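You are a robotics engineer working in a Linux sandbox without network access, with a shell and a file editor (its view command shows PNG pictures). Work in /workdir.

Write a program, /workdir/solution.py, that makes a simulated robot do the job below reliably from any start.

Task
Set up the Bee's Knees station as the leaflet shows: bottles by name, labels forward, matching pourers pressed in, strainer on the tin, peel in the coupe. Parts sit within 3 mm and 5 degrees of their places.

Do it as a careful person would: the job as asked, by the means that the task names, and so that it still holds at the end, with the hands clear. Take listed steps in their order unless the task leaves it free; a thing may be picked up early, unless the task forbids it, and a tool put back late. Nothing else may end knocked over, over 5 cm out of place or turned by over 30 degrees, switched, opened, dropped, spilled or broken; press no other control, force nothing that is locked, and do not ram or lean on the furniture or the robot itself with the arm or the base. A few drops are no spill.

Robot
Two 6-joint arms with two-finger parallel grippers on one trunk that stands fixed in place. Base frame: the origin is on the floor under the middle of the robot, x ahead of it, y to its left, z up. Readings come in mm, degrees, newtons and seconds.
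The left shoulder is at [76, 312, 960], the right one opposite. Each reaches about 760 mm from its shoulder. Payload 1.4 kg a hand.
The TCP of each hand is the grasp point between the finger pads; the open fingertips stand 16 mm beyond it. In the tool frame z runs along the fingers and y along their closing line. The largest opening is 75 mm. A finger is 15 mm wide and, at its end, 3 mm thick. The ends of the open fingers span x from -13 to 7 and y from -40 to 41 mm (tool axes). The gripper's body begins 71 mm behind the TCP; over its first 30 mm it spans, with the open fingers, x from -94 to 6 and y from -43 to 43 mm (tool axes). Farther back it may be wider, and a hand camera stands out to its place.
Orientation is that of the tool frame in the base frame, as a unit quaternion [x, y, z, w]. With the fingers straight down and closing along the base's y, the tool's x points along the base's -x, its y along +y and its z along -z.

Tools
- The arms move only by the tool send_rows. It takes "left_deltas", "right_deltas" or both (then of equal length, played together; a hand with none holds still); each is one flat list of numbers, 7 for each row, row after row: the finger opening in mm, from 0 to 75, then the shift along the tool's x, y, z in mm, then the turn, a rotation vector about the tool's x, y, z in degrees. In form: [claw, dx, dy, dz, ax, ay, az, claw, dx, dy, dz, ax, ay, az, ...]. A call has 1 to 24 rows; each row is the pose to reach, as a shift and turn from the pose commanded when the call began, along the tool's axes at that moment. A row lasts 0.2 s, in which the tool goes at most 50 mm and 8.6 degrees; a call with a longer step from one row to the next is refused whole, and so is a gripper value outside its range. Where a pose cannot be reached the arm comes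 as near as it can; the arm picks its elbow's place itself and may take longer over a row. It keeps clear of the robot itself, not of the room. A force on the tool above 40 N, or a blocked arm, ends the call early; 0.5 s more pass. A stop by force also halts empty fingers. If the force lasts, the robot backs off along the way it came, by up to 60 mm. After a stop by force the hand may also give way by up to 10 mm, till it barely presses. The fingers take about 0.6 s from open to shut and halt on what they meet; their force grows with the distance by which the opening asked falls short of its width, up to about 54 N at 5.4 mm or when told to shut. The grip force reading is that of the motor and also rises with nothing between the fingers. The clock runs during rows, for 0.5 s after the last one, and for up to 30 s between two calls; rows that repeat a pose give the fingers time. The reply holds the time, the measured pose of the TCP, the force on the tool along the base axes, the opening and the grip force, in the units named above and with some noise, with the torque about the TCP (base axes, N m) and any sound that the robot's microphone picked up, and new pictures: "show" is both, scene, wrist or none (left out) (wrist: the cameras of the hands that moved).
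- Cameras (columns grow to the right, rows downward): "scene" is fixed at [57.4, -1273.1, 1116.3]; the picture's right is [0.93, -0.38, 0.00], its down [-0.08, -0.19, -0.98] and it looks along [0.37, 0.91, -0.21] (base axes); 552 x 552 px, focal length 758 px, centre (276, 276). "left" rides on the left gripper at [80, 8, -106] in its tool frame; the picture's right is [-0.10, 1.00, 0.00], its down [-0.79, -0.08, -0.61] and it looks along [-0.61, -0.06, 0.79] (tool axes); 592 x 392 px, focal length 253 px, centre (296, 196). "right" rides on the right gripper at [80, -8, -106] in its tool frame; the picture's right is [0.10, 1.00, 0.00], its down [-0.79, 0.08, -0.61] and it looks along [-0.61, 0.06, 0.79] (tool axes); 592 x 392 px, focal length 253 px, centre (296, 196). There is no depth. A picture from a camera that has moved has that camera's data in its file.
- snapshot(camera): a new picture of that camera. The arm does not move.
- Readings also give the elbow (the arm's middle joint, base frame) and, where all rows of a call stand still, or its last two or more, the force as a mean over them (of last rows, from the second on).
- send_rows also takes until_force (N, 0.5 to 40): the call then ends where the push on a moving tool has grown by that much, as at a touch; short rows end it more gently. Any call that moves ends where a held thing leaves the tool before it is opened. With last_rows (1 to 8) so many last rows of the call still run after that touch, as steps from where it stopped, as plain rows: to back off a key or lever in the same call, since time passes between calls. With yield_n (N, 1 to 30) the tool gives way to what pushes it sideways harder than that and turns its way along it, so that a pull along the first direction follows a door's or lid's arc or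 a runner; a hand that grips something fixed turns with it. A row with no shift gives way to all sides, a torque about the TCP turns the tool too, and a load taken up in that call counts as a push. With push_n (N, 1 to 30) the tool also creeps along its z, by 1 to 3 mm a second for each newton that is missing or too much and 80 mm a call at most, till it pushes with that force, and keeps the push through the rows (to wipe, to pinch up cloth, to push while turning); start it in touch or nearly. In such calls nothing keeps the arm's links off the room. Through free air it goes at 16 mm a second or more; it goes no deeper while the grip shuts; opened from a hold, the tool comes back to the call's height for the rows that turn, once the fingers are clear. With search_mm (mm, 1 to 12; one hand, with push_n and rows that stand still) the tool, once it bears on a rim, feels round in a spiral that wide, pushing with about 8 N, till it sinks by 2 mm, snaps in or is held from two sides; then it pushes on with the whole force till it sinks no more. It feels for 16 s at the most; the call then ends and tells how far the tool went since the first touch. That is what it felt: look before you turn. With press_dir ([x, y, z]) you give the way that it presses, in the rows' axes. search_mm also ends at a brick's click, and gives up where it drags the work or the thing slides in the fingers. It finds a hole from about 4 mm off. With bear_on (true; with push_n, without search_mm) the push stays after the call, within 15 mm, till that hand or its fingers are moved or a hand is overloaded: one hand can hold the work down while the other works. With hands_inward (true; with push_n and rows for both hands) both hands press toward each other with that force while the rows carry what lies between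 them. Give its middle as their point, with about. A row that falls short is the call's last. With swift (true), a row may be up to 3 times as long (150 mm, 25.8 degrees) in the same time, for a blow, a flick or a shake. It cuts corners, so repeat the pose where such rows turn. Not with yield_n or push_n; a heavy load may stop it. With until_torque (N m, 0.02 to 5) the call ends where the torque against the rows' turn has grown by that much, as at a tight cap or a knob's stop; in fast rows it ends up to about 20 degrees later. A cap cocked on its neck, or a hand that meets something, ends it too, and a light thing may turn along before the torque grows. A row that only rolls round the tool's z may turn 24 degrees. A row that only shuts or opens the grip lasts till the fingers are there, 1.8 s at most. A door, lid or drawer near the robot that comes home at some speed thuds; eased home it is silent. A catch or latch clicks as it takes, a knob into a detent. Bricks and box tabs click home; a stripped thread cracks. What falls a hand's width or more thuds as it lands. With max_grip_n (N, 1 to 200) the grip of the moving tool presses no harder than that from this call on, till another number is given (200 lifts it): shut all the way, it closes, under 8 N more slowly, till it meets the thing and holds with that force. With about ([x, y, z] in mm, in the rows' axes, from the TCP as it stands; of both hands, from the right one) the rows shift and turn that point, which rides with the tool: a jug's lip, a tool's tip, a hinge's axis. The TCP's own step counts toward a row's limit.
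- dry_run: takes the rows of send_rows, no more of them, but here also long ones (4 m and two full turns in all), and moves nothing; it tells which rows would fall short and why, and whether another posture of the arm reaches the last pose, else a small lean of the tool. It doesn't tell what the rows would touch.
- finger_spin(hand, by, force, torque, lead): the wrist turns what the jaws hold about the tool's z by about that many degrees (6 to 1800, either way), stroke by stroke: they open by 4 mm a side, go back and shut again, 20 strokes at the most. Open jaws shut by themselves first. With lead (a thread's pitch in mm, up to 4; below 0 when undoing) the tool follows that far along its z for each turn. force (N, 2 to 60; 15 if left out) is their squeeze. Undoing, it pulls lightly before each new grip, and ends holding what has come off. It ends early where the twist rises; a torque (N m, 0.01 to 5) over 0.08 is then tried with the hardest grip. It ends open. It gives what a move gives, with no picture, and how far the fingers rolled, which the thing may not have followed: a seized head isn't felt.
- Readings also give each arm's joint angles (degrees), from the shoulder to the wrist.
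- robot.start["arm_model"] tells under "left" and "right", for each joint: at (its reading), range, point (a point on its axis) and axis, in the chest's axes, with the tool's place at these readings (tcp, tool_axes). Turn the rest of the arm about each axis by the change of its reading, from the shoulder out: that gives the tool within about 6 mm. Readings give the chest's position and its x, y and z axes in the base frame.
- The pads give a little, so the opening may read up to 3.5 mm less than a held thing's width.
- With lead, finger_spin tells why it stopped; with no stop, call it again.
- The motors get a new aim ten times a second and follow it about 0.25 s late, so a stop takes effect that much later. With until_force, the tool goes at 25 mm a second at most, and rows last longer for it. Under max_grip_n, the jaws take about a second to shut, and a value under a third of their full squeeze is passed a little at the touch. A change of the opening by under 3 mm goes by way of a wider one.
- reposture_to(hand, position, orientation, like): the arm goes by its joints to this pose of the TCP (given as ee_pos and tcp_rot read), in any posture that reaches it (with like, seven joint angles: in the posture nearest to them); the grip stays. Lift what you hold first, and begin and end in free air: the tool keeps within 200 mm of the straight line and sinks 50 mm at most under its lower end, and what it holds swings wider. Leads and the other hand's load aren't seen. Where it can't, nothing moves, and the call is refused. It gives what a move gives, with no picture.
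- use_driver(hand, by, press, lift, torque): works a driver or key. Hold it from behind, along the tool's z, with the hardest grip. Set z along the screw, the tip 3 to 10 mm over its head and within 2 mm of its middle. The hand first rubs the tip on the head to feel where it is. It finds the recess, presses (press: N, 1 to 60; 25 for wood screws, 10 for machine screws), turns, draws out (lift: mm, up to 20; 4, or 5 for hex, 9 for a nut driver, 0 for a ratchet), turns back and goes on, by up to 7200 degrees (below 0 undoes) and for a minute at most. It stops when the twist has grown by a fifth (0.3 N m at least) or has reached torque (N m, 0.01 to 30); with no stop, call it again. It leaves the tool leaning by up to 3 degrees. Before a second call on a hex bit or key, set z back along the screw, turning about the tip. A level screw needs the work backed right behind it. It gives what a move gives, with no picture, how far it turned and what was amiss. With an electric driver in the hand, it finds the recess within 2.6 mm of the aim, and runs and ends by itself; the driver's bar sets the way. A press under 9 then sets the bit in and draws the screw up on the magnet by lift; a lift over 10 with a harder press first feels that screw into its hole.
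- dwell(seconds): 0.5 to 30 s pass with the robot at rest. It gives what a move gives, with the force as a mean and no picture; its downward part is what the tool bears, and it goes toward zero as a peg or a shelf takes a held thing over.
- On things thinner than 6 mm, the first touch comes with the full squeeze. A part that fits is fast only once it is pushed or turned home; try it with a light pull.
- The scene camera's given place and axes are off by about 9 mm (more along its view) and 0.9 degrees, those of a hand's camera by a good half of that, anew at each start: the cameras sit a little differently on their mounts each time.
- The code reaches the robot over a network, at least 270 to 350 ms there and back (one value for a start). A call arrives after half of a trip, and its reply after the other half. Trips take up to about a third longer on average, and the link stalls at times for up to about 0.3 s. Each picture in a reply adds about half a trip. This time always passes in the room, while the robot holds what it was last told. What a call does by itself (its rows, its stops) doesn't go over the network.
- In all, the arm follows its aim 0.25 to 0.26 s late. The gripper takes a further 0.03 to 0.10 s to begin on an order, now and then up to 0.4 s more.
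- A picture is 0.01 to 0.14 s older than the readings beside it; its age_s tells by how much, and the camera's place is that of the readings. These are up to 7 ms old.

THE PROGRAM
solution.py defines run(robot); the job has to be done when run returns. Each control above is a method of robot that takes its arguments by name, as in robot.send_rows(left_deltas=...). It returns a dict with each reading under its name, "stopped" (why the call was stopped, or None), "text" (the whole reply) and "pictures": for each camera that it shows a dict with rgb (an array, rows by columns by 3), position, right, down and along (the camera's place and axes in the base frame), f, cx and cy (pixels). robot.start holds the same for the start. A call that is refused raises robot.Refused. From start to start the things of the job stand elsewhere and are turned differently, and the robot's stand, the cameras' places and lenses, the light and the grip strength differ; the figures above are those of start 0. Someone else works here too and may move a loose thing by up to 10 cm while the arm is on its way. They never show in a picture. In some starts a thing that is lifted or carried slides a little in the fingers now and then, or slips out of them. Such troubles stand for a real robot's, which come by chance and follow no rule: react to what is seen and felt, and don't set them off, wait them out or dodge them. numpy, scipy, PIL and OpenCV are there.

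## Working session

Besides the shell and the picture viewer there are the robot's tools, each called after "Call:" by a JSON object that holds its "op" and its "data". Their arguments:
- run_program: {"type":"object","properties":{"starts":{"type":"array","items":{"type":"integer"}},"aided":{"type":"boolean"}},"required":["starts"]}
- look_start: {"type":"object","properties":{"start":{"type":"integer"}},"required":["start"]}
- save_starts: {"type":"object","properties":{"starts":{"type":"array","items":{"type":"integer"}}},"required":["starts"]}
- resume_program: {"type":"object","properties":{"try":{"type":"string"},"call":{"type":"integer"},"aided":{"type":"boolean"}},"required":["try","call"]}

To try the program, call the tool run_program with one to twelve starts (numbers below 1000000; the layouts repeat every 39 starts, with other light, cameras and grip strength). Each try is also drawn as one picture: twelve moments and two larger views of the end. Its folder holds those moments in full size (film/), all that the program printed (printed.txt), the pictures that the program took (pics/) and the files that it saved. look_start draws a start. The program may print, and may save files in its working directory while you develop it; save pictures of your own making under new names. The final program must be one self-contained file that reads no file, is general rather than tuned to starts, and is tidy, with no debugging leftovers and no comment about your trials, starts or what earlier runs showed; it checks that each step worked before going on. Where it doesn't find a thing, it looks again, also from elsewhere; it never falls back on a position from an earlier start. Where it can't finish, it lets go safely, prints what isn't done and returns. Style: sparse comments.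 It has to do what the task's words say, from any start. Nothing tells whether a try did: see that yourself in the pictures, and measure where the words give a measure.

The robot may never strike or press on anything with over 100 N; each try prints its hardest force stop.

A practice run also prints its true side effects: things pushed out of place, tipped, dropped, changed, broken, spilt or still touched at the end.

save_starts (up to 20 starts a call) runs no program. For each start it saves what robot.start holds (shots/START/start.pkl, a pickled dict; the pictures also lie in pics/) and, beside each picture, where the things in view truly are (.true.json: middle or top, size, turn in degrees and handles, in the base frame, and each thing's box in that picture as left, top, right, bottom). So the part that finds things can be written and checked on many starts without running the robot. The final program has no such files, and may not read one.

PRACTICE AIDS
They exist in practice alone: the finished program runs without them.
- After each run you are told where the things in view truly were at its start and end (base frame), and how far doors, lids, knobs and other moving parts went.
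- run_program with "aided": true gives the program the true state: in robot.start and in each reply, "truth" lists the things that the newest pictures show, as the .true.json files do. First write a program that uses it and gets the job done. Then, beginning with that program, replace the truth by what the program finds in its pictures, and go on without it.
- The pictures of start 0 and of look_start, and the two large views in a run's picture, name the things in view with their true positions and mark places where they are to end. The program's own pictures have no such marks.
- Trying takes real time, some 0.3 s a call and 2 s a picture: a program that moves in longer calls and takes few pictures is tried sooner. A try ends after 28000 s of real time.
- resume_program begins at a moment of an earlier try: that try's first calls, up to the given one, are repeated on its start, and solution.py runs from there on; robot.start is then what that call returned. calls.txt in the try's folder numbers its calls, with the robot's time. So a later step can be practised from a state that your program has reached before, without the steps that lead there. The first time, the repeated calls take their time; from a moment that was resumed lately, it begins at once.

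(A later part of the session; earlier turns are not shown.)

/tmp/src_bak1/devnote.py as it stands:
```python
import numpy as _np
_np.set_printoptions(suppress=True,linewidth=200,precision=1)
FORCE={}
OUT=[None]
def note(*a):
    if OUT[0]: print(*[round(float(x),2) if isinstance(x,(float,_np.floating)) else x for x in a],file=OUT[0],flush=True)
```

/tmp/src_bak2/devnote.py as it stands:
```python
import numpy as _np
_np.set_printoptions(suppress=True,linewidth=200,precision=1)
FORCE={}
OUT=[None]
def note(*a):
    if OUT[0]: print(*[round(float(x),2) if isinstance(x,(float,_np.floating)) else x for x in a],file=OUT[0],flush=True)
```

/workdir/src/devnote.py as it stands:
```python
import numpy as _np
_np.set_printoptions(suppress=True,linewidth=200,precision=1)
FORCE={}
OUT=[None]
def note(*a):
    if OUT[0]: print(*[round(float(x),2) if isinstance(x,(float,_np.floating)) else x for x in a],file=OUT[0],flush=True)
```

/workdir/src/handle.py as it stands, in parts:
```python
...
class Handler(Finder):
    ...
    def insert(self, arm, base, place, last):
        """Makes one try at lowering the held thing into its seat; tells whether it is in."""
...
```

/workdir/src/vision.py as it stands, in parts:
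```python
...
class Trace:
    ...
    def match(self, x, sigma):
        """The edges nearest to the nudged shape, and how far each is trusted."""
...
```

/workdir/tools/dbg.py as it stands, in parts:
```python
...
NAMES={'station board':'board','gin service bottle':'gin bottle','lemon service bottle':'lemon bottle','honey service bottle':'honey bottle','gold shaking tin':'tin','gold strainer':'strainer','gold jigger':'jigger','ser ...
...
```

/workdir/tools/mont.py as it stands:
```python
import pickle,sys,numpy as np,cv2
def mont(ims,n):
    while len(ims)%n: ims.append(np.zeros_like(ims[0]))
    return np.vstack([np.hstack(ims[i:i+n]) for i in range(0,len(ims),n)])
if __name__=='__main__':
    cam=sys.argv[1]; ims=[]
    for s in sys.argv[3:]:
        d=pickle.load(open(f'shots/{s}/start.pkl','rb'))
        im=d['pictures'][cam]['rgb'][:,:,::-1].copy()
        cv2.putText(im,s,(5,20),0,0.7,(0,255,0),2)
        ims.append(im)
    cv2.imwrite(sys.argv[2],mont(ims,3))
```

```bash
cd /workdir && ls tools && cat tools/ed.py tools/build.py && python tools/ev.py 031 2>&1 | cut -c1-220 | head -150
```

```text
__pycache__
audit.py
boardfit.py
boardgeo.py
build.py
cal0.py
cases.py
cl.py
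dbg.py
ed.py
est.py
ev.py
fin.py
fkcheck.py
jd.py
kinfit.py
mont.py
nt.sh
ov.py
pm.py
prep.py
rect.py
rect0.py
refine.py
simplan.py
snap.py
st.py
stiff.py
survey.py
tfind.py
trk.py
tt.py
vw.py
why.py
yawst.py
class Ed:
    def __init__(s,m): s.f=m if '/' in m else f'/workdir/src/{m}.py';s.s=open(s.f).read()
    def __enter__(s): return s
    def __call__(s,a,b):
        assert s.s.count(a)==1,(s.s.count(a),a)
        s.s=s.s.replace(a,b)
    def span(s,a,b,new):
        i=s.s.index(a);j=s.s.index(b,i+1) if b else len(s.s);s.s=s.s[:i]+new+s.s[j:]
    def __exit__(s,t,*a):
        if t is None: open(s.f,'w').write(s.s)
# build.py final | build.py dev [extra.py ...]
import sys,re,os
mods=[m for m in 'geo shapes vision body arm scene watch find handle station'.split() if os.path.exists(f'/workdir/src/{m}.py')]
final=sys.argv[1]=='final';out=[]
for m in mods:
    s=open(f'/workdir/src/{m}.py').read()
    s=re.sub(r'^from (%s) import \*\n'%'|'.join(mods),'',s,flags=re.M)
    if final: s=re.sub(r'^(from devnote import \*| *note\(.*)\n','',s,flags=re.M)
    out.append(s.strip('\n'))
s='\n\n\n'.join(out)+'\n'
if not final:
    s='import os,sys;os.environ["OPENBLAS_NUM_THREADS"]="1";sys.path.insert(0,"/workdir/src")\n'+s.replace('def run(robot)','def main(robot)')+open('/workdir/src/dev.py').read()
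    for f in sys.argv[2:]: s+='\n'+open(f).read()
open('/workdir/solution.py','w').write(s);compile(s,'solution.py','exec');print(len(s.split('\n')),'lines')
10: |giB@107 L45 |leB@186 L55 F |hoB@275 L45 |grP@350 R40 |yeP@440 R30 |orP@534 R90 R40 |ti@684 R16 |st@768 R15 R30 F |ji@934 L15 |co@1015 L15 |pe@1096 R20 F FINAL st:2.9/-1/0 giB:2.8/0/0 grP:2.6/1/0 yeP:1.5/-6/0
14: |giB@102 L45 F L45 R45 F |leB@315 L45 L45 |hoB@451 L45 |grP@538 R40 |yeP@619 R30 |orP@697 R50 CRASH [('run', 2203), ('main', 2123), ('work', 2103), ('carry_on', 2109), ('bring', 2171), ('bring', 2071), ('transfer', 1
15: |giB@128 L45 |leB@203 L55 F <barred right arm has no free way > |hoB@283 L45 L55 R45 |grP@486 R50 F |yeP@565 R40 |orP@648 R90 R50 |ti@801 R55 F |st@888 <DOUBT peel 4.77> F <REFIND peel is not where it was> <barred le
19: |giB@112 L45 |leB@195 L45 |hoB@279 L45 |grP@356 L50 |yeP@448 R50 |orP@546 R100 F R60 R40 |ti@745 R45 |st@834 R45 F |ji@904 L30 |co@987 L15 F <barred right arm has no free way > |pe@1087 R20 F <DOUBT yellow pourer 2.0
21: <barred right arm has no free way > |giB@111 L55 F |leB@203 L45 F L45 F |hoB@345 L45 L55 |grP@486 R40 |yeP@575 R30 |orP@649 R40 |ti@728 R30 |st@814 R15 R30 F |ji@931 L15 |co@1010 L30 F |pe@1103 R20 FINAL pe:1.7/3/176
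22: |giB@108 L45 L45 <barred right arm has no free way > |leB@246 <DOUBT coupe 1.96> F <REFIND coupe is not where it was> L45 |hoB@378 L45 F |grP@470 R40 |yeP@558 L40 |orP@646 R130 L80 R40 F |ti@867 R16 |st@948 R0 R15 |j
25: |giB@101 L45 F F |leB@199 L45 |hoB@282 L45 |grP@369 L50 |yeP@465 R50 F |orP@558 R40 R40 |ti@712 R30 |st@793 R15 R30 <again: right hand is held up> <TROUBLE right arm cannot reach> <SET DOWN strainer > F R30 F <again:
26: |giB@106 L45 |leB@183 L45 |hoB@272 R45 |grP@366 R40 |yeP@446 R20 |orP@538 R70 R40 |ti@682 R45 |st@761 R15 R15 |ji@885 L15 |co@958 L30 F |pe@1052 R20 F F R10 <TROUBLE peel is not where it was> <DOUBT orange pourer 2.0
30: |giB@116 L45 L45 F |leB@259 L65 F F F |hoB@356 R45 |grP@433 R40 |yeP@526 R30 |orP@599 R130 <TROUBLE fingers missed orange pourer> R110 <TROUBLE fingers missed orange pourer> <TROUBLE no grasp takes orange pourer to i
31: <barred left arm has no free way > |giB@111 L45 |leB@194 L45 |hoB@281 L55 F |grP@358 R50 |yeP@430 L40 |orP@513 R80 R40 |ti@665 R45 |st@746 R15 R45 F <818 stopped in row 15 (right hand): the held thing left the tool> 
```

```bash
cd /workdir && cat tools/ev.py tools/yawst.py tools/st.py; python tools/yawst.py 031 | cut -c1-200
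```

```text
# ev.py runprefix [-v]: one line of events per start
import sys,glob,re,pickle,numpy as np
sys.path.insert(0,'/workdir/tools')
from dbg import *
def short(n): n=n.split();return n[0][:2]+(n[1][0].upper() if len(n)>1 and n[1] in('bottle','pourer') else '')
def final(run):
    try: D,calls=pickle.load(open(run+'/log.pkl','rb'))
    except Exception: return ''
    tr={}
    for c in calls:
        for t in c[3].get('truth') or []: tr[NAMES.get(t['name'])]=t
    if 'board' not in tr: return ''
    B=true_pose(tr['board']);y=tr['board']['yaw'];o=[]
    G={'strainer':(-95,-50,120,180),'peel':(95,-50,81,0)}
    for x,b,p,t in zip(Board.COLUMNS,('gin','lemon','honey'),('green','yellow','orange'),('tin','jigger','coupe')):
        G[b+' bottle']=x,56,10,0;G[p+' pourer']=x,56,162,0;G[t]=x,-50,10,0
    for n,g in G.items():
        s=shape_of(n);d=apply(true_pose(tr[n]),s.middle)-apply(B@pose(g[:3],rot('z',g[3])),s.middle);a=0 if s.round else wrap(tr[n]['yaw']-y-g[3],180 if n=='peel' else 360)
        if norm(d)>2.2 or abs(a)>2.5 or (n!='peel' and tr[n].get('tilt',0)>1): o.append('%s:%.1f/%d/%d'%(short(n),norm(d),a,tr[n].get('tilt',0)) if norm(d)<30 else short(n)+':-')
    return ' FINAL '+' '.join(o)
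for run in sorted(glob.glob(f'/workdir/runs/{sys.argv[1]}*')):
    out=[]
    for l in open(run+'/notes.txt'):
        l=re.sub(r'^\d+','',l).strip();w=None
        if l.startswith('CHECKPOINT'): w='|%s@%s'%(short(l.split(None,2)[2]),l.split()[1])
        elif l.startswith('MOVE'): w=('L' if ' left ' in l else 'R')+str(round(180-float(l.split('] ')[1].split()[0])))
        elif l.startswith(('TROUBLE','again','REFIND','DOUBT','CRASH','SET DOWN','barred')): w='<'+re.sub(r'the |\[.*','',l)[:60 if not l.startswith('CRASH') else 400]+'>' if not l.startswith('CRASH') else l
        elif l.startswith('FAR'): w='F'
        elif l.startswith('REPLY') and 'snap' not in l and "None {'stops so" not in l: w='<'+l[6:70]+'>'
        if w and (not out or w!=out[-1] or len(w)<5): out.append(w)
    print(run.split('start')[-1]+':',' '.join(out)[:int(sys.argv[2]) if len(sys.argv)>2 else 1100]+final(run))
# yaw error of the pourers' estimates: before the pick, once held, after observe, final estimate | true final
import sys,glob;sys.path.insert(0,'/workdir/tools')
from dbg import *
R=[]
for run in sorted(glob.glob(f'/workdir/runs/{sys.argv[1]}*')):
    D,calls=pickle.load(open(run+'/log.pkl','rb'));D.sort(key=lambda d:d['n'])
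    for name in ('green pourer','yellow pourer','orange pourer'):
        def err(d,e=None):
            t=d['truth'][name];e=e or d
            return wrap(yaw_of(e['est'][name])-yaw_of(e['est']['board'])-t['yaw']+d['truth']['station board']['yaw'])
        H=[i for i,d in enumerate(D) if name in d['held']]
        if not H or H[-1]+4>=len(D): continue
        b=H[-1];a=b
        while a-1 in H: a-=1
        t=D[b+3]['truth']
        R.append([err(D[a-2]),err(D[a]),err(D[a+1]),err(D[b+1]),err(D[b+3],D[b+4]),wrap(t[name]['yaw']-t['station board']['yaw'])])
        print(run.split('start')[-1],name[:2],np.round(R[-1],1),[D[i]['truth'][name]['tilt'] for i in (a-2,a,b,b+1)])
print('rms',np.sqrt(np.mean(np.square(R),0)),'mean',np.mean(R,0))
import os,sys;os.environ["OPENBLAS_NUM_THREADS"]="1";sys.path.insert(0,'/workdir/tools')
from dbg import *
from station import *
import devnote
Grasp.__new__.__defaults__=(0.,)
def state(run,n):
    class U(pickle.Unpickler):
        def persistent_load(s,k): return None if k=='robot' else globals()[k]
    return U(open(f'/workdir/runs/{run}/state{n}.pkl','rb')).load()[0]
def verbose(): devnote.OUT[0]=sys.stdout
10 gr [ 1.7  0.5  0.9 -1.1  0.9  1. ] [0, 1, 1, 0]
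10 ye [-0.6  6.6  5.8  5.9 -0.6 -6. ] [0, 1, 0, 0]
10 or [-0.4 -0.9 -0.4 -0.1  0.8  1. ] [0, 1, 0, 0]
14 gr [-0.2 -0.7  0.1  0.   0.3 -1. ] [0, 0, 0, 0]
14 ye [-0.5 -0.8 -1.  -0.8 -0.9  0. ] [0, 0, 0, 0]
15 gr [ 0.4  0.2  5.6  4.8  1.3 -4. ] [0, 1, 1, 0]
15 ye [-0.8 -0.5 -0.5 -0.5 -0.   0. ] [0, 1, 0, 0]
15 or [ 0.7 -0.9 -1.3 -1.4  0.1  1. ] [0, 1, 1, 0]
19 gr [ 1.8  1.5  0.8  1.1  1.3 -1. ] [0, 1, 0, 0]
19 ye [ 1.   5.8  5.5  7.7  1.6 -8. ] [0, 8, 9, 0]
19 or [-0.4 -0.4  0.2 -0.4  1.2  1. ] [0, 0, 1, 0]
21 gr [-0.  -0.1 -0.9 -1.2 -0.5  1. ] [0, 1, 1, 0]
21 ye [-0.3  0.  -0.5 -1.1 -0.   1. ] [0, 0, 1, 0]
21 or [ 0.4  0.2  0.4  0.4 -1.1 -1. ] [0, 1, 1, 0]
22 gr [ 0.2 -0.2 -0.5 -0.4 -0.5  0. ] [0, 1, 1, 0]
22 ye [-0.1  1.2  0.6  0.6  1.  -1. ] [0, 2, 2, 0]
22 or [-0.   0.5 -3.1 -2.2 -0.3  2. ] [0, 0, 1, 0]
25 gr [ 0.8  0.9  0.4  1.2  0.5 -1. ] [0, 1, 1, 0]
25 ye [ -0.3  13.4  12.8  15.4  -0.1 -16. ] [0, 10, 9, 0]
25 or [ 1.3  1.   1.   0.8  0.2 -1. ] [0, 1, 0, 0]
26 gr [ 1.1  1.6  0.9  0.8 -0.6 -1. ] [0, 1, 0, 0]
26 ye [-0.  -0.5 -1.   0.1 -0.5  0. ] [0, 0, 1, 0]
26 or [-64.2 -64.1 -63.9 -64.8 -31.7  65. ] [0, 0, 1, 0]
30 gr [ 0.  -0.4 -0.7 -0.8  0.1  1. ] [0, 1, 1, 0]
30 ye [-0.1 -0.2 -1.  -2.1 -0.1  2. ] [0, 1, 1, 0]
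31 gr [ 0.4 -0.3 -0.6  0.2 -0.5  0. ] [0, 1, 1, 0]
31 ye [-0.2  0.2  0.4 -0.6 -0.9  1. ] [0, 0, 1, 0]
31 or [-0.4 -0.4 -0.3 -1.  -1.1  1. ] [0, 0, 1, 0]
rms [12.15 12.51 12.49 12.79  6.04 12.85] mean [-2.1  -1.31 -1.45 -1.41 -1.07  1.32]
```

```bash
cd /workdir && cat tools/tt.py tools/nt.sh; grep -n "MOVE" runs/031_start{10,15,19,25}/notes.txt | grep pourer | cut -c1-170; bash tools/nt.sh 031_start10 'MOVE yellow' 40 'look\|pin ' | cut -c1-200
```

```text
# tt.py run thing a b: true pose of a thing per call (only changes), relative to the tool's reading while gripped
import sys;sys.path.insert(0,'/workdir/tools')
from dbg import *
run,name,a,b=sys.argv[1:5];D,calls=pickle.load(open(f'/workdir/runs/{run}/log.pkl','rb'))
key=[k for k,v in NAMES.items() if name in v][0];last=None;th=float(sys.argv[5]) if len(sys.argv)>5 else 0
for n,k,kw,r in calls:
    t=[t for t in r.get('truth') or [] if t['name']==key]
    if int(a)<=n<=int(b) and k=='send_rows':
        h='left' if 'left_deltas' in kw else 'right';T=meas(r,h)
        s=np.r_[t[0]['centre'],t[0]['yaw'],t[0]['tilt']] if t else None
        if t and (last is None or np.abs(s-last).max()>th) or r.get('heard') or r.get('stopped') or 'max_grip_n' in kw:
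            print(n,h[0],len(kw[h+'_deltas'])//7,'w',r[h+'_grip_width'],r[h+'_grip_force'],*([s.astype(int),'in tool',apply(inv(T),s[:3]).round().astype(int),'yaw-tool',round(wrap(s[3]-bearing(T[:3,1])))] if t else []),r.get('heard') or '',(r.get('stopped') or '')[:20]);last=s if t else last
#!/bin/bash
# nt.sh run from-pattern nlines [extra exclusion]
sed -n "/$2/,\$p" /workdir/runs/$1/notes.txt | grep -v "route \(left\|right\) 24\|None {.stops so far\|board 0.0${4:+\\|$4}" | sed -e 's/  */ /g; s/\[ /[/g; s/ \]/]/g; s/ push 0.0//; s/-0\. /0 /g; s/ 0\. / 0 /g' | cut -c1-200 | head -${3:-80}
runs/031_start10/notes.txt:328:MOVE green pourer right [ 4.3 -2.5 40.1] 140.0 to [450.   48.8 901.1] -92.72
runs/031_start10/notes.txt:416:MOVE yellow pourer right [ 3.4 -1.2 40.5] 150.0 to [444.1 -45.6 901.6] -92.64
runs/031_start10/notes.txt:503:MOVE orange pourer right [-8.5 -3.1 28. ] 90.0 to [ 440.9 -139.2  901.2] -41.76
runs/031_start10/notes.txt:562:MOVE orange pourer right [-3.2 -3.8 40.1] 140.0 to [ 441.1 -140.5  901. ] -91.78
runs/031_start15/notes.txt:449:MOVE green pourer right [ 5.4 -3.1 39.1] 130.0 to [569.6  81.5 901.1] -101.62
runs/031_start15/notes.txt:532:MOVE yellow pourer right [ 3.8 -3.2 40.1] 140.0 to [548.6 -10.4 901.4] -102.96
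runs/031_start15/notes.txt:615:MOVE orange pourer right [-10.4  -6.   47.5] 90.0 to [ 529.7 -103.4  901.3] -52.75
runs/031_start15/notes.txt:675:MOVE orange pourer right [ 4.  -4.8 39.1] 130.0 to [ 529.8 -104.1  901.3] -102.7
runs/031_start19/notes.txt:324:MOVE green pourer left [-4.8 -4.  39.1] 130.0 to [521.  109.8 901.3] -91.52
runs/031_start19/notes.txt:409:MOVE yellow pourer right [-1.5 -8.4 56.1] 130.0 to [518.2  14.1 901. ] -91.18
runs/031_start19/notes.txt:503:MOVE orange pourer right [ 6.9  5.8 25. ] 80.0 to [ 547.1 -281.5  755. ] -6.91
runs/031_start19/notes.txt:548:MOVE orange pourer right [ 5.6  4.7 37. ] 120.0 to [ 523.5 -211.5  746.2] -140.04
runs/031_start19/notes.txt:608:MOVE orange pourer right [ 3.2 -3.8 40.1] 140.0 to [516.6 -80.9 901.4] -91.24
runs/031_start25/notes.txt:353:MOVE green pourer left [-4.  -4.8 39.1] 130.0 to [503.2  89.3 901.2] -91.27
runs/031_start25/notes.txt:443:MOVE yellow pourer right [-1.5 -8.4 56.1] 130.0 to [501.2  -5.9 901. ] -91.4
runs/031_start25/notes.txt:534:MOVE orange pourer right [ 3.2  3.8 40.1] 140.0 to [ 506.7 -212.7  746.6] -160.22
runs/031_start25/notes.txt:595:MOVE orange pourer right [ 4.7 -1.7 40.1] 140.0 to [ 499.4 -101.5  902.2] -91.34
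MOVE yellow pourer right [3.4 -1.2 40.5] 150.0 to [444.1 -45.6 901.6] -92.64
 refit yellow pourer 94.0 0.52 0.42 [1.4 -1.1 0 -0.1 -0.2 0.1] far 1.02
 step [281.9 -239.2 821.7] miss [-0.4 -1.6 -2. 0 0.2 -0.1] lag [-0.2 0.1 0.2 -0.3 0.1 0.2] [-0.9, 0.4, 0.9]
 step [285.1 -242.7 804.3] miss [0.1 0.1 0.3 0 -0.1 0.1] lag [-0.2 0.1 0.2 -0.3 0.1 0.2] [-3.6, -0.8, -0.1]
 refit yellow pourer 92.0 0.55 0.46 [0.3 -0.2 -0.4 0.1 -0.2 0.1] far 1.01
 step [287.3 -245.3 792.3] miss [-0.9 0.8 -0.6 0.2 0 0.2] lag [-0.1 0 0.3 -0.5 0.2 0.3] [-0.9, 0.7, 1.0]
 step [288.5 -246.7 785.5] miss [-1.4 1.2 1.1 0 0 0.1] lag [0.1 -0.2 0.4 -0.2 0.1 0.] [0.7, 2.7, -0.8]
 step [289.4 -247.6 780.7] miss [-0.8 0.3 -0.5 -0.1 0.1 0.] lag [0.2 -0.1 0.4 -0.2 0.1 -0.] [-1.2, 0.7, 0.4]
 gripped 28.5 29.0
 step [289.4 -247.6 786.7] miss [0.9 0.4 1.7 -0.1 -0.1 -0.1] lag [0.3 -0.3 0.3 0.1 0 -0.2] [1.2, 0.9, -1.9]
 step [289.4 -247.6 796.7] miss [2.5 1. 0.9 0 -0.4 0.] lag [0.3 -0.2 0.1 0 -0.1 -0.2] [-0.1, -0.5, -1.0]
 step [289.4 -247.6 814.7] miss [1.4 0.3 1. 0.2 -0.1 0.3] lag [0.2 -0.3 0 -0.1 0 0.1] [-3.1, -1.5, -1.5]
 refit yellow pourer 68.7 0.53 0.39 [0.5 0.9 -0.5 0.2 -0.2 -0.5] far 1.04
 step [444. -48.1 969.1] miss [0.1 1.2 -4.3 0.2 0.2 -0.1] lag [0 0.1 0.4 -0.5 0.1 -0.1] [0.3, -0.4, 0.5]
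 step [444. -48.1 969.1] miss [0.4 0.2 0.7 0 -0.4 0.1] lag [0. 0 0.5 -0.6 0 -0.1] [-3.4, -1.0, -0.4]
 refit lemon bottle 351.8 0.48 0.36 [-1.2 -0.7 0.2 -0.1 0.3 0.1] far 1.0
 refit yellow pourer 243.6 0.44 0.39 [0.2 -1.2 1.3 -0.5 0.7 -0.7] far 1.08
 step [442.2 -48. 966.] miss [-0.6 2.2 6.6 0.6 -0.7 0.7] lag [0.1 -0.5 0.5 -0.6 0.2 0.2] [3.1, 1.4, 0.1]
 step [442.2 -48. 966.] miss [-0.9 0.2 2.2 -0.1 -0.1 -0.1] lag [0.2 -0.6 0.4 -0.5 0.1 0.1] [-4.7, -1.6, -3.3]
 step [442.2 -48. 966.] miss [-0.9 0.2 0.4 -0.2 0 -0.] lag [0.3 -0.7 0.4 -0.4 0.1 0.] [1.5, 1.5, 0.1]
 step [442.2 -48. 963.6] miss [-0.1 -1.1 0.1 -0.1 0.1 -0.3] lag [0.2 -0.7 0.5 -0.3 0 -0.1] [3.2, 1.8, 1.6]
 step [442.2 -48. 963.5] miss [0.1 -1. -0.1 -0.1 0 -0.1] lag [0.2 -0.7 0.4 -0.3 -0.1 -0.1] [3.0, 1.0, 0.4]
 step [442.2 -48. 963.6] miss [0.9 -0.5 0.7 0 -0.2 -0.2] lag [0.2 -0.7 0.5 -0.4 -0.2 -0.2] push 0.3 [1.3, 0.4, 1.3]
 step [442.2 -48. 962.8] miss [1.2 -0.3 1.1 -0.1 -0.1 0.] lag [0.1 -0.7 0.4 -0.4 -0.2 -0.1] push 0.3 [1.4, 0.1, -0.1]
 step [442.2 -48. 961.8] miss [0.3 1.3 0.2 0.3 0.1 0.2] lag [0.1 -0.5 0.3 -0.3 0 0.] push 0.15 [-0.6, 0.1, -0.5]
 step [442.2 -48. 961.6] miss [0.4 0.9 -0.1 0.2 0.1 0.2] lag [0.1 -0.4 0.1 -0.3 0.1 0.1] push 0.15 [0.6, 0.2, -0.1]
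 step [442.2 -48. 961.7] miss [1.2 1.3 0.8 0.4 -0.1 -0.2] lag [0.1 -0.4 0.1 -0.5 0.2 -0.1] push 0.49 [-6.4, -2.4, -2.0]
 step [442.2 -48. 958.8] miss [-0.3 -0.6 -1. -0.1 0.2 -0.2] lag [0.1 -0.3 0 -0.4 0.2 -0.2] push 0.49 [1.1, -0.3, 1.1]
 step [442.2 -48. 957.8] miss [0.8 -0.4 -0.5 0.1 0.1 -0.3] lag [0. -0.3 -0.1 -0.4 0.2 -0.3] push 0.49 [-5.8, -5.0, -2.9]
 step [442.2 -48. 954.3] miss [-0.1 -1.3 -3.3 -0.2 0.3 -0.3] lag [0. -0.3 -0.1 -0.4 0.2 -0.3] push 0.49 [0.5, 0.4, 0.5]
 step [442.2 -48. 953.6] miss [0 -0.4 -2.2 -0.1 0 0.1] lag [0. -0.3 -0.1 -0.4 0.2 -0.3] push 0.94 [1.4, 1.1, 1.9]
 step [442.2 -48. 951.8] miss [-0.7 0 -2.3 0 0.1 0.2] lag [0. -0.3 -0.1 -0.4 0.2 -0.3] push 0.94 [-0.5, 0.8, 1.3]
 step [442.2 -48. 950.1] miss [-0.2 -0.3 -2.6 -0.1 0 0.] lag [0. -0.3 -0.1 -0.4 0.2 -0.3] push 0.94 [0.4, 0.1, 0.3]
 step [442.2 -48. 948.7] miss [-0.1 -0.4 -3. -0.1 0.1 -0.] lag [0. -0.3 -0.1 -0.4 0.2 -0.3] push 0.94 [0.7, -0.2, 0.7]
 step [442.2 -48. 947.7] miss [-0.2 -0.4 -1.2 -0.1 0.1 -0.] lag [0. -0.3 -0.1 -0.4 0.2 -0.3] push 0.94 [0.8, -0.4, 1.2]
 step [442.2 -48. 944.9] miss [-0.2 -0.4 -2.3 -0.1 0.1 -0.1] lag [0. -0.3 -0.1 -0.4 0.2 -0.3] push 0.94 [0.4, 0.0, 0.6]
 step [442.2 -48. 943.2] miss [-0.2 -0.3 -2.7 -0.1 0.1 -0.1] lag [0. -0.3 -0.1 -0.4 0.2 -0.3] push 0.94 [0.8, 0.2, 0.7]
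 step [442.2 -48. 941.9] miss [-0.3 -0.4 -2.7 -0.2 0.3 0.] lag [0. -0.3 -0.1 -0.4 0.2 -0.3] push 0.94 [1.0, -0.5, 1.4]
 step [442.2 -48. 940.6] miss [-0.5 -0.2 -3.3 -0.1 0.3 0.1] lag [0. -0.3 -0.1 -0.4 0.2 -0.3] push 0.94 [0.7, 0.0, 0.8]
 step [442.2 -48. 939.9] miss [-0.5 -0.2 -3.4 -0.1 0.3 -0.] lag [0. -0.3 -0.1 -0.4 0.2 -0.3] push 1.53 [-1.2, -0.5, 1.2]
```

```bash
cd /workdir && python tools/tt.py 031_start10 'yellow pourer' 440 530 0.5 | cut -c1-200
```

```text
441 l 14 w 0.0 42.6 [ 288 -250  782  153    0] in tool [ -45 -681  170] yaw-tool 90  
466 r 3 w 28.5 21.2 [ 290 -247  782  146    0] in tool [-2  2 -4] yaw-tool 103  
467 r 1 w 28.5 21.4 [ 286 -249  785  146    1] in tool [-1  1 -3] yaw-tool 103  
468 r 2 w 28.5 21.2 [ 284 -249  796  146    1] in tool [-1  1 -3] yaw-tool 103  
469 r 2 w 28.5 20.8 [ 285 -248  814  146    1] in tool [-1  1 -3] yaw-tool 103  
472 r 8 w 28.5 21.8 [ 293 -180  905  158    2] in tool [ 2  2 -4] yaw-tool 103  
473 r 10 w 28.5 21.5 [ 335  -53  996 -166    0] in tool [ 0  4 -4] yaw-tool 103  
474 r 15 w 28.5 21.3 [440 -46 978 -98   1] in tool [-5  4 -3] yaw-tool 103  
475 r 1 w 28.5 21.5 [441 -47 974 -98   1] in tool [-5  4 -2] yaw-tool 103  
476 r 1 w 28.5 20.6 [441 -46 969 -98   0] in tool [-5  5 -2] yaw-tool 103  
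482 l 18 w 0.0 42.5 [441 -47 969 -98   0] in tool [-23 -26 141] yaw-tool 122  
486 l 21 w 0.0 42.8 [441 -47 968 -98   0] in tool [ 43 -95 212] yaw-tool -99  
492 r 1 w 28.5 20.7 [440 -48 959 -98   0] in tool [-3  3 -2] yaw-tool 103  
493 r 1 w 28.5 20.9 [440 -46 964 -97   1] in tool [-5  4 -2] yaw-tool 103  
494 r 1 w 28.5 21.1 [440 -46 966 -97   1] in tool [-4  3 -3] yaw-tool 103  
495 r 1 w 28.5 21.2 [439 -45 964 -97   1] in tool [-4  3 -3] yaw-tool 103  
497 r 1 w 28.5 20.8 [438 -46 963 -97   1] in tool [-4  5 -2] yaw-tool 103  
498 r 1 w 28.5 21.4 [438 -46 962 -97   1] in tool [-5  5 -2] yaw-tool 104  
499 r 1 w 28.5 21.3 [439 -47 962 -98   1] in tool [-4  3 -3] yaw-tool 103  
501 r 1 w 28.5 21.6 [438 -47 961 -97   1] in tool [-5  4 -2] yaw-tool 103  
502 r 1 w 28.5 21.0 [439 -45 961 -97   1] in tool [-5  4 -3] yaw-tool 103  
503 r 1 w 28.5 21.4 [439 -46 958 -97   1] in tool [-4  2 -2] yaw-tool 103  
504 r 1 w 28.5 20.6 [439 -45 958 -97   1] in tool [-5  4 -3] yaw-tool 103  
505 r 1 w 28.5 20.8 [439 -45 956 -97   1] in tool [-5  5 -2] yaw-tool 104  
506 r 1 w 28.5 21.3 [439 -45 955 -97   1] in tool [-5  4 -3] yaw-tool 104  
507 r 1 w 28.5 21.5 [439 -45 953 -97   1] in tool [-5  4 -2] yaw-tool 103  
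508 r 1 w 28.5 20.7 [439 -46 952 -97   1] in tool [-4  4 -3] yaw-tool 103  
509 r 1 w 28.5 21.4 [439 -46 949 -97   1] in tool [-4  4 -2] yaw-tool 103  
510 r 1 w 28.5 21.0 [439 -46 948 -98   1] in tool [-5  5 -3] yaw-tool 102  
511 r 1 w 28.5 20.8 [439 -46 946 -98   1] in tool [-4  5 -2] yaw-tool 102  
512 r 1 w 28.5 20.9 [439 -46 945 -98   1] in tool [-4  3 -3] yaw-tool 102  
513 r 1 w 28.5 21.3 [439 -46 944 -98   1] in tool [-4  4 -3] yaw-tool 102  
514 r 1 w 28.5 21.4 [439 -45 944 -97   1] in tool [-6  5 -2] yaw-tool 103  
515 r 1 w 28.5 21.0 [439 -45 943 -98   0] in tool [-5  4 -3] yaw-tool 103 snap 
517 r 1 w 28.5 21.5 [440 -45 943 -98   0] in tool [-6  4 -3] yaw-tool 103  
```

```bash
cd /workdir && cat > tools/held.py <<'EOF'
# held.py prefix thing: for each hold of a thing: grasp, width, force, tilt history
import sys,glob,re;sys.path.insert(0,'/workdir/tools')
from dbg import *
name=sys.argv[2];key=[k for k,v in NAMES.items() if name in v][0]
for run in sorted(glob.glob(f'/workdir/runs/{sys.argv[1]}*')):
    try: D,calls=pickle.load(open(run+'/log.pkl','rb'))
    except Exception: continue
    last=0;moves=[]
    for l in open(run+'/notes.txt'):
        m=re.match(r'\d+',l)
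        if m: last=int(m.group())
        if l.startswith('MOVE') and name in l: moves.append((last,re.sub(' +',' ',l.split(name)[1].split(' to ')[0])))
    for n0,txt in moves:
        on=False;tl=[]
        for n,k,kw,r in calls:
            if n<=n0 or k!='send_rows': continue
            h='left' if 'left_deltas' in kw else 'right'
            if not on and 'max_grip_n' in kw: on=h;w=(n,r[h+'_grip_width'],r[h+'_grip_force'])
            if on==h:
                if kw[h+'_deltas'][0]>0: break
                t=[t for t in r.get('truth') or [] if t['name']==key]
                if t and (not tl or abs(tl[-1]-t[0]['tilt'])>1): tl.append(t[0]['tilt'])
                if r.get('stopped'): tl.append(999);break
        if on: print(run.split('/')[-1],txt,w,tl)
EOF
python tools/held.py 029 strainer; python tools/held.py 031 strainer
```

```text
029_start14  right [58.3 -0. 20.8] 165.0 (929, 17.1, 59.7) [0]
029_start14  right [53.7 0. 20.8] 165.0 (984, 17.1, 60.2) [0, 2, 0]
029_start21  right [58.3 -0. 20.8] 165.0 (917, 17.3, 50.6) [0]
029_start21  right [51.5 0. 20.9] 150.0 (956, 17.0, 50.7) [0, 4, 1]
029_start5  right [58.3 -0. 20.8] 165.0 (1004, 17.3, 54.4) [0]
029_start5  right [51.5 0. 20.9] 150.0 (1047, 17.2, 53.7) [0]
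031_start10  right [58.3 -0. 21.1] 165.0 (791, 17.7, 22.0) [0, 2, 4]
031_start10  right [51.5 0. 21.5] 150.0 (836, 16.5, 22.6) [0, 2, 0, 6, 4, 2, 0]
031_start15  right [67.7 0. 20.6] 165.0 (1003, 18.8, 23.0) [0, 3, 5]
031_start15  right [51.5 0. 21.5] 150.0 (1047, 17.6, 21.5) [0, 25, 0, 999]
031_start15  right [49.6 0. 20.7] 135.0 (1106, 16.0, 25.1) [0]
031_start19  right [49.6 0. 20.7] 135.0 (855, 16.1, 25.0) [0]
031_start21  right [58.3 -0. 21.1] 165.0 (837, 17.6, 21.0) [0]
031_start21  right [51.5 0. 21.5] 150.0 (879, 16.5, 24.4) [0, 3, 5, 3, 1]
031_start22  right [56. 0. 19.5] 180.0 (973, 17.6, 25.8) [0, 3]
031_start22  right [53.7 0. 21.1] 165.0 (1019, 17.6, 20.3) [0, 2, 0]
031_start25  right [58.3 -0. 21.1] 165.0 (818, 17.7, 22.1) [0]
031_start25  right [51.5 0. 21.5] 150.0 (861, 17.7, 21.6) [0, 2, 7, 5, 3, 0, 4]
031_start25  right [51.5 0. 21.5] 150.0 (942, 17.7, 22.3) [0, 9, 20, 66, 56, 50, 56, 53, 0, 999]
031_start25  right [63.6 0. 20.7] 135.0 (1004, 16.1, 22.6) [0, 2, 5, 10, 12, 3, 1]
031_start26  right [58.3 -0. 21.1] 165.0 (785, 17.6, 21.9) [0]
031_start26  right [53.7 0. 21.1] 165.0 (831, 17.8, 21.5) [0, 2, 0]
031_start30  right [58.3 -0. 21.1] 165.0 (810, 17.5, 20.7) [0]
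031_start31  right [53.7 0. 20.6] 165.0 (769, 17.5, 21.5) [0]
031_start31  right [49.6 0. 20.7] 135.0 (812, 16.7, 21.7) [0, 999]
031_start31  right [63.6 0. 20.7] 135.0 (930, 18.2, 22.1) [0]
```

```bash
cd /workdir && bash tools/nt.sh 031_start25 'CHECKPOINT 793' 150 'pin \|doubt' | grep -v "look" | cut -c1-170 | sed -n 18,110p
```

```text
 step [378.7 -306.6 796.] miss [-0.3 0 0. 0 0 0.1] lag [-0.1 -0.3 -0.3 0.3 0.2 0.1] [3.4, 0.1, -2.3]
 refit strainer 23.0 0.61 0.42 [0. -0.8 -0.4 0 0 -0.8] far 0.96
 refit strainer 24.0 0.76 0.68 [0.2 0.6 -0.5 0.1 -0.1 -0.2] far 1.01
 step [494.5 -392.8 769.7] miss [-1.4 1. -2.6 0.2 0.5 0.1] lag [0. 0.3 -0.1 0.1 0.1 0.] [0.6, 0.4, -0.3]
 step [494.5 -392.8 769.7] miss [-0.2 1. -0.5 0.2 0.3 0.2] lag [0. 0.5 -0.4 0.5 0.2 0.2] [1.3, -0.2, 0.5]
 step [494.5 -392.8 768.2] miss [1.1 0.8 0.6 0.1 -0.2 -0.2] lag [0.1 0.5 -0.4 0.3 0.3 0.] [1.8, -0.7, -0.8]
 step [494.5 -392.8 765.6] miss [1.2 0.8 -0.4 0.1 -0.2 -0.2] lag [0.1 0.5 -0.4 0.1 0.3 -0.1] [-0.2, 0.7, 0.2]
 step [494.5 -392.8 764.] miss [0.8 0.1 -0.3 0.1 -0.2 -0.1] lag [0.1 0.5 -0.3 0 0.4 -0.2] [-7.4, 1.4, 0.7]
 step [494.5 -392.8 762.3] miss [0.4 -0.8 -1.4 -0.1 -0.1 -0.2] lag [0.1 0.4 -0.3 -0.1 0.4 -0.3] [-1.9, 0.1, -0.1]
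 step [494.5 -392.8 761.7] miss [-1.7 -0.6 -2.1 -0.1 0.2 0.2] lag [0. 0.3 -0.1 0 0.3 -0.1] [1.2, -0.7, 1.8]
 step [494.5 -392.8 761.8] miss [-1.1 -0.8 -1.8 -0.1 0.2 0.1] lag [0 0.3 -0.1 0.1 0.2 -0.1] push 0.3 [-0.9, 0.3, 0.3]
 step [494.5 -392.8 761.7] miss [-1.3 0.4 -1.4 -0.1 0.1 0.2] lag [0. 0.3 0 0.1 0.2 0.] push 0.69 [0.7, -0.2, 2.1]
 step [494.5 -392.8 761.1] miss [-1.1 0.4 -2.2 -0.1 0.2 0.1] lag [0.1 0.2 0.1 0.2 0.1 0.] push 0.69 [-2.3, 0.5, 1.4]
 step [494.5 -392.8 761.3] miss [-1.2 1.1 -1.9 0 0.1 0.3] lag [0.1 0.1 0.2 0.2 0.1 0.1] push 1.2 [0.2, -0.2, 2.8]
 down 1.47
 step [495.4 -393.8 763.1] miss [0 -0.3 -0.5 -0.1 -0.1 -0.1] lag [0. 0 0 0 0 0.] [-4.0, 1.0, 0.6]
 step [494.2 -401.5 822.6] miss [-0.1 -2.2 4.2 -0.2 -0.6 -0.2] lag [-0.1 -0.4 0.2 -0.1 0 0.1] [0.0, 0.3, -2.5]
 refit strainer 270.0 0.69 0.67 [1. 2.8 -0.6 -0.5 -0.2 -0.] far 1.0
 refit strainer 270.0 0.7 0.68 [0 0 -0.2 -0.3 -0.1 0.] far 1.01
 in place? strainer [-101.8 496.7 118. 0 0 -171.2]
 plan strainer cost 2.43 1.19 1.25
MOVE strainer right [51.5 0 21.5] 150.0 to [397.4 91.3 859.6] 88.64
 refit strainer 63.0 0.75 0.64 [-0.7 0.3 1.3 -0.3 0.2 -0.] far 1.0
 step [498.9 -371.5 805.3] miss [-1.5 -1.1 -2.8 -0.4 0.7 -0.] lag [0. 0.4 -0.2 0.3 -0.2 -0.] [1.7, -0.3, 1.5]
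 step [498. -376.2 787.9] miss [-0.8 -3.5 -0.7 -0.3 0.2 -0.1] lag [-0.2 0.4 -0.2 0.2 -0.4 0.1] [0.9, 0.2, 0.3]
 refit strainer 83.0 0.69 0.55 [0.1 0.3 -0.7 0 0 0.] far 1.0
 step [497.6 -379. 775.6] miss [0.3 -1.2 -0.5 0.3 -0.1 -0.2] lag [-0.3 0.4 -0.2 0.1 -0.3 0.1] [-6.8, -0.1, 1.7]
 step [497.3 -380.8 768.8] miss [-0.6 0.7 -0.3 0.3 0 -0.] lag [-0.3 0.4 0 0 -0.1 0.1] [1.2, 0.2, 0.7]
 step [497.1 -382.1 764.] miss [0 0.7 1.3 -0.1 0.2 0.3] lag [-0.3 0.3 -0.1 0.2 -0.1 0.2] [1.8, 0.1, -0.3]
 gripped 17.7 17.0
 step [497.1 -382.1 770.] miss [4.2 1.8 6.9 0 -0.9 0.3] lag [-0.1 -0.1 -0.4 0.4 -0.1 0.2] [-4.0, 0.3, -1.1]
 step [497.1 -382.1 780.] miss [1.2 2.4 2.8 0 -0.4 0.4] lag [0. -0.4 -0.2 0.3 -0.1 0.3] [6.7, -1.0, -1.9]
 step [497.1 -382.1 796.] miss [2. 0.4 2.3 -0.1 -0.7 0.] lag [0.1 -0.6 -0.1 0 -0.1 0.2] [-0.4, -0.7, -0.7]
 refit strainer 63.0 0.67 0.51 [0.7 0.2 -0.7 -0.2 -0.1 -0.6] far 1.04
 step [398.7 145.4 897.4] miss [2.7 -1.2 4.5 0.3 -0.4 -0.2] lag [-0.2 -0.2 -0.1 0.1 0 0.1] [8.9, 9.7, 2.6]
 step [398.7 145.4 897.4] miss [-0.7 -1.4 -2. -0.3 0.2 -0.] lag [-0.2 -0.2 0.1 0.1 0 0.1] [8.6, 8.8, 0.3]
 route left 20 6
 refit tin 143.8 0.61 0.58 [-0.2 -0.1 -0.4 0 0 0.] far 1.0
 refit strainer 266.0 0.59 0.51 [-0.5 -0.9 -5. 2.6 -0.2 -0.2] far 1.02
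 step [398.9 147.2 897.5] miss [-6.4 0.6 -5.8 -1.4 1.2 0.5] lag [0.2 1.4 -1.2 2.2 -0.1 0.1] [-6.1, -6.4, -2.4]
 step [398.9 147.2 897.5] miss [5.1 6.2 10.6 1.8 -1.6 0.] lag [0.2 1.2 -1.2 2. -0.1 0.1] [6.0, 7.4, -0.3]
 step [398.9 147.2 897.5] miss [4. 3.7 4.8 1.2 -1.1 -0.2] lag [0.1 0.9 -1.2 1.4 -0.2 -0.] [1.7, 0.7, -1.1]
 step [398.9 147.2 897.5] miss [4.8 5.1 11.9 1.8 -1.4 -0.2] lag [0.1 0.6 -1.2 1.2 -0.2 -0.1] [-0.8, -1.0, -0.6]
 step [398.9 147.2 897.5] miss [4.1 4. 8. 1.3 -1. 0.1] lag [0. 0.7 -1.2 1.5 -0.1 -0.1] [3.6, 6.0, -0.8]
 step [398.9 147.2 897.5] miss [0.2 0 -3.6 -0.1 0.3 0.1] lag [0 0.9 -1. 1.3 0 -0.] [-3.4, -4.7, -0.2]
 step [398.9 147.2 897.5] miss [3.9 3.9 9. 1.3 -1. 0.1] lag [-0.1 1. -1.2 1.7 0.1 0.1] [5.9, 6.2, -1.1]
 again: the right hand is held up
TROUBLE the right arm cannot reach
TROUBLE the right arm cannot reach
SET DOWN strainer [506. -331.5 742.1]
 route right 14 5
 refit strainer 56.0 0.13 0.02 [0 -0.2 0.6 0 0 -0.2] far 6.32
 FAR 0.58 0.38 [-0.6 -1.1 5.4 2.9 -0.7 -0.8]
 step [497.5 -384.6 770.2] miss [0.6 2.7 -2.1 -0.3 -0.1 0.2] lag [0.3 0.1 0.1 -0.2 -0.2 -0.2] [-3.4, 0.5, 1.7]
 step [497.5 -384.6 770.2] miss [-0.8 -1. -1.7 -0.1 0.2 0.1] lag [0.2 0.2 0.1 -0.3 -0.2 -0.1] [-0.2, -0.5, -0.3]
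 step [497.5 -384.6 769.9] miss [-1.2 -1. -0.5 -0.1 0.2 0.1] lag [0.2 0.2 0.2 -0.3 -0.3 0.] [-0.4, 0.2, -0.2]
 step [497.5 -384.6 768.4] miss [-0.6 -0.4 0.1 0.2 0.2 -0.2] lag [0.1 0.2 0.1 -0.1 -0.2 -0.] [0.2, 0.1, -0.5]
 step [497.5 -384.6 766.3] miss [-0.1 -0.8 1.7 0.2 0.1 -0.3] lag [0 0.3 -0.1 0.1 -0.1 -0.1] [7.0, 0.4, -2.1]
 step [497.5 -384.6 762.6] miss [0.4 -0.2 0.2 0.2 -0.1 0.] lag [-0.1 0.3 0 0 0. 0.] [-1.9, 0.2, 0.5]
 step [497.5 -384.6 760.3] miss [0.6 -0.3 -0.6 0.2 0 -0.1] lag [-0.1 0.4 -0.2 0.1 0.1 0.] [-2.3, 0.8, 1.0]
 step [497.5 -384.6 758.9] miss [0.5 -0.2 -1.9 0.2 0 -0.1] lag [-0.2 0.5 -0.3 0.2 0.2 0.] [-1.4, 0.4, 0.9]
 step [497.5 -384.6 758.8] miss [0.5 0.1 -2. -0.1 0 -0.1] lag [-0.2 0.5 -0.4 0.2 0.2 -0.] push 0.3 [-2.2, 0.8, 0.9]
 step [497.5 -384.6 758.8] miss [0. 0.6 -1.9 0 0. -0.1] lag [-0.1 0.5 -0.5 0.3 0.2 -0.1] push 0.69 [0.1, -0.4, 1.4]
 step [497.5 -384.6 758.8] miss [0.3 0.7 -1.2 0 -0.1 0.1] lag [-0.1 0.5 -0.4 0.2 0.2 -0.1] push 1.2 [-0.7, 0.3, 1.2]
 step [497.5 -384.6 756.] miss [0.1 0.9 -2.3 -0.1 -0.2 0.1] lag [-0.1 0.5 -0.4 0.2 0.2 -0.1] push 1.2 [-1.3, -0.1, 3.2]
 down -3.88
 step [497.3 -385.5 758.2] miss [-0.6 0.2 -1.1 0 0.1 -0.] lag [0 0 0 0 0 -0.] [0.8, 0.2, 0.6]
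 step [500.1 -369.9 816.1] miss [2.1 2.4 6.5 0.1 -0.5 0.1] lag [0.1 -0.3 -0.4 0.4 0.1 -0.1] [4.1, -0.7, -1.6]
 refit strainer 270.0 0.75 0.75 [0 0.2 2.1 0 -0.2 1.] far 1.0
 refit strainer 270.0 0.75 0.75 [0 0 -0.1 -0.2 0 0.] far 1.0
 in place? strainer [-102.4 497. 117.5 0 0 -172.1]
 plan strainer cost 3.88 2.66 1.23
MOVE strainer right [51.5 0 21.5] 150.0 to [397.2 91.2 859.2] 88.64
 refit strainer 60.0 0.77 0.67 [-0.1 1.3 1.1 -0.3 0.1 -0.1] far 1.0
 step [499.9 -370.9 805.2] miss [-1.6 0.2 -2.2 -0.1 0.6 0.1] lag [0. 0.2 -0.1 0.2 -0.1 -0.] [0.1, 0.3, 1.4]
 step [499.1 -375.5 787.8] miss [-0.6 -2.9 -0.9 0 0.2 -0.3] lag [-0.2 0.3 -0.2 0.3 -0.1 0.] [6.2, 0.6, -0.8]
 refit strainer 86.0 0.67 0.51 [0.1 -0.6 -0.4 0.1 0.1 0.] far 1.01
 step [498.8 -379.3 775.8] miss [-0.1 0.1 -0.3 0 0.3 -0.2] lag [-0.2 0.5 -0.4 0.6 -0.1 -0.1] [0.3, 0.2, 1.4]
 step [498.5 -381.1 769.] miss [1.8 1.1 0.5 0 -0.6 0.2] lag [-0.1 0.4 -0.3 0.2 -0.1 -0.1] [-8.5, 0.8, 1.6]
 step [498.3 -382.4 764.2] miss [-0.5 0.2 0 0. -0.2 0.2] lag [-0.1 0.2 0.1 -0.2 -0.1 0.1] [2.0, 0.4, 0.0]
 gripped 17.7 17.0
 step [498.3 -382.4 770.2] miss [1.5 1. 5.6 0.1 -0.4 0.1] lag [0 -0.2 0 0.1 0 0.1] [6.9, 0.2, -3.0]
 step [498.3 -382.4 780.2] miss [2. 0.9 3.2 0.1 -0.4 0.1] lag [0. -0.4 -0.1 0.1 0.1 0.1] [-3.9, -0.2, -0.9]
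 step [498.3 -382.4 796.2] miss [-1.3 0.2 1. 0.1 0.4 -0.1] lag [0. -0.4 -0.2 0.5 0.1 0.1] [7.4, -0.5, -1.8]
 refit strainer 63.0 0.05 0.03 [1.2 0.2 0.1 0 0 -0.4] far 18.05
 FAR 0.68 0.49 [-0.7 -7.9 -22.6 -20.1 3.2 -0.5]
 route right 20 4
 again: the right arm cannot reach
TROUBLE the right arm cannot reach
TROUBLE the right arm cannot reach
SET DOWN strainer [506.5 -331.7 742.4]
 barred the right arm has no free way [-13.8 47.6 78.2 50.7 -8.4 -87.2]
 route right 14 4
```

```bash
cd /workdir && python tools/tt.py 031_start25 'strainer' 935 975 1.5 | cut -c1-160
```

```text
935 r 2 w 38.0 0.1 [ 515 -366  746  -99    0] in tool [33 -7 50] yaw-tool -88  
942 r 3 w 17.7 22.3 [ 515 -366  746 -100    0] in tool [24 -2  3] yaw-tool -89  
944 r 2 w 17.7 21.7 [ 514 -367  756 -100    9] in tool [24 -2  9] yaw-tool -89  
945 r 2 w 17.7 20.8 [ 516 -369  768  -99   20] in tool [25 -3 16] yaw-tool -88  
948 r 13 w 17.7 21.1 [ 356 -274  858  -76   66] in tool [ 8 -3 39] yaw-tool -90  
949 r 15 w 17.7 21.0 [399 -88 926  -2  56] in tool [ 12 -12  39] yaw-tool -85  
950 r 15 w 17.7 20.7 [315  33 976  67  50] in tool [ 21 -12  38] yaw-tool -86  
951 r 10 w 17.7 20.9 [378 101 845  90  50] in tool [34  1 41] yaw-tool -87  
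952 r 9 w 17.7 21.4 [339  49 971 100  56] in tool [23 -2 38] yaw-tool -85  
953 r 23 w 17.7 20.5 [ 372 -247  881  -17   53] in tool [11 -4 39] yaw-tool -86  
954 r 17 w 0.0 40.6 [ 511 -403  746  -99    0] in tool [-6 -3 57] yaw-tool -89  stopped in row 17 (r
```

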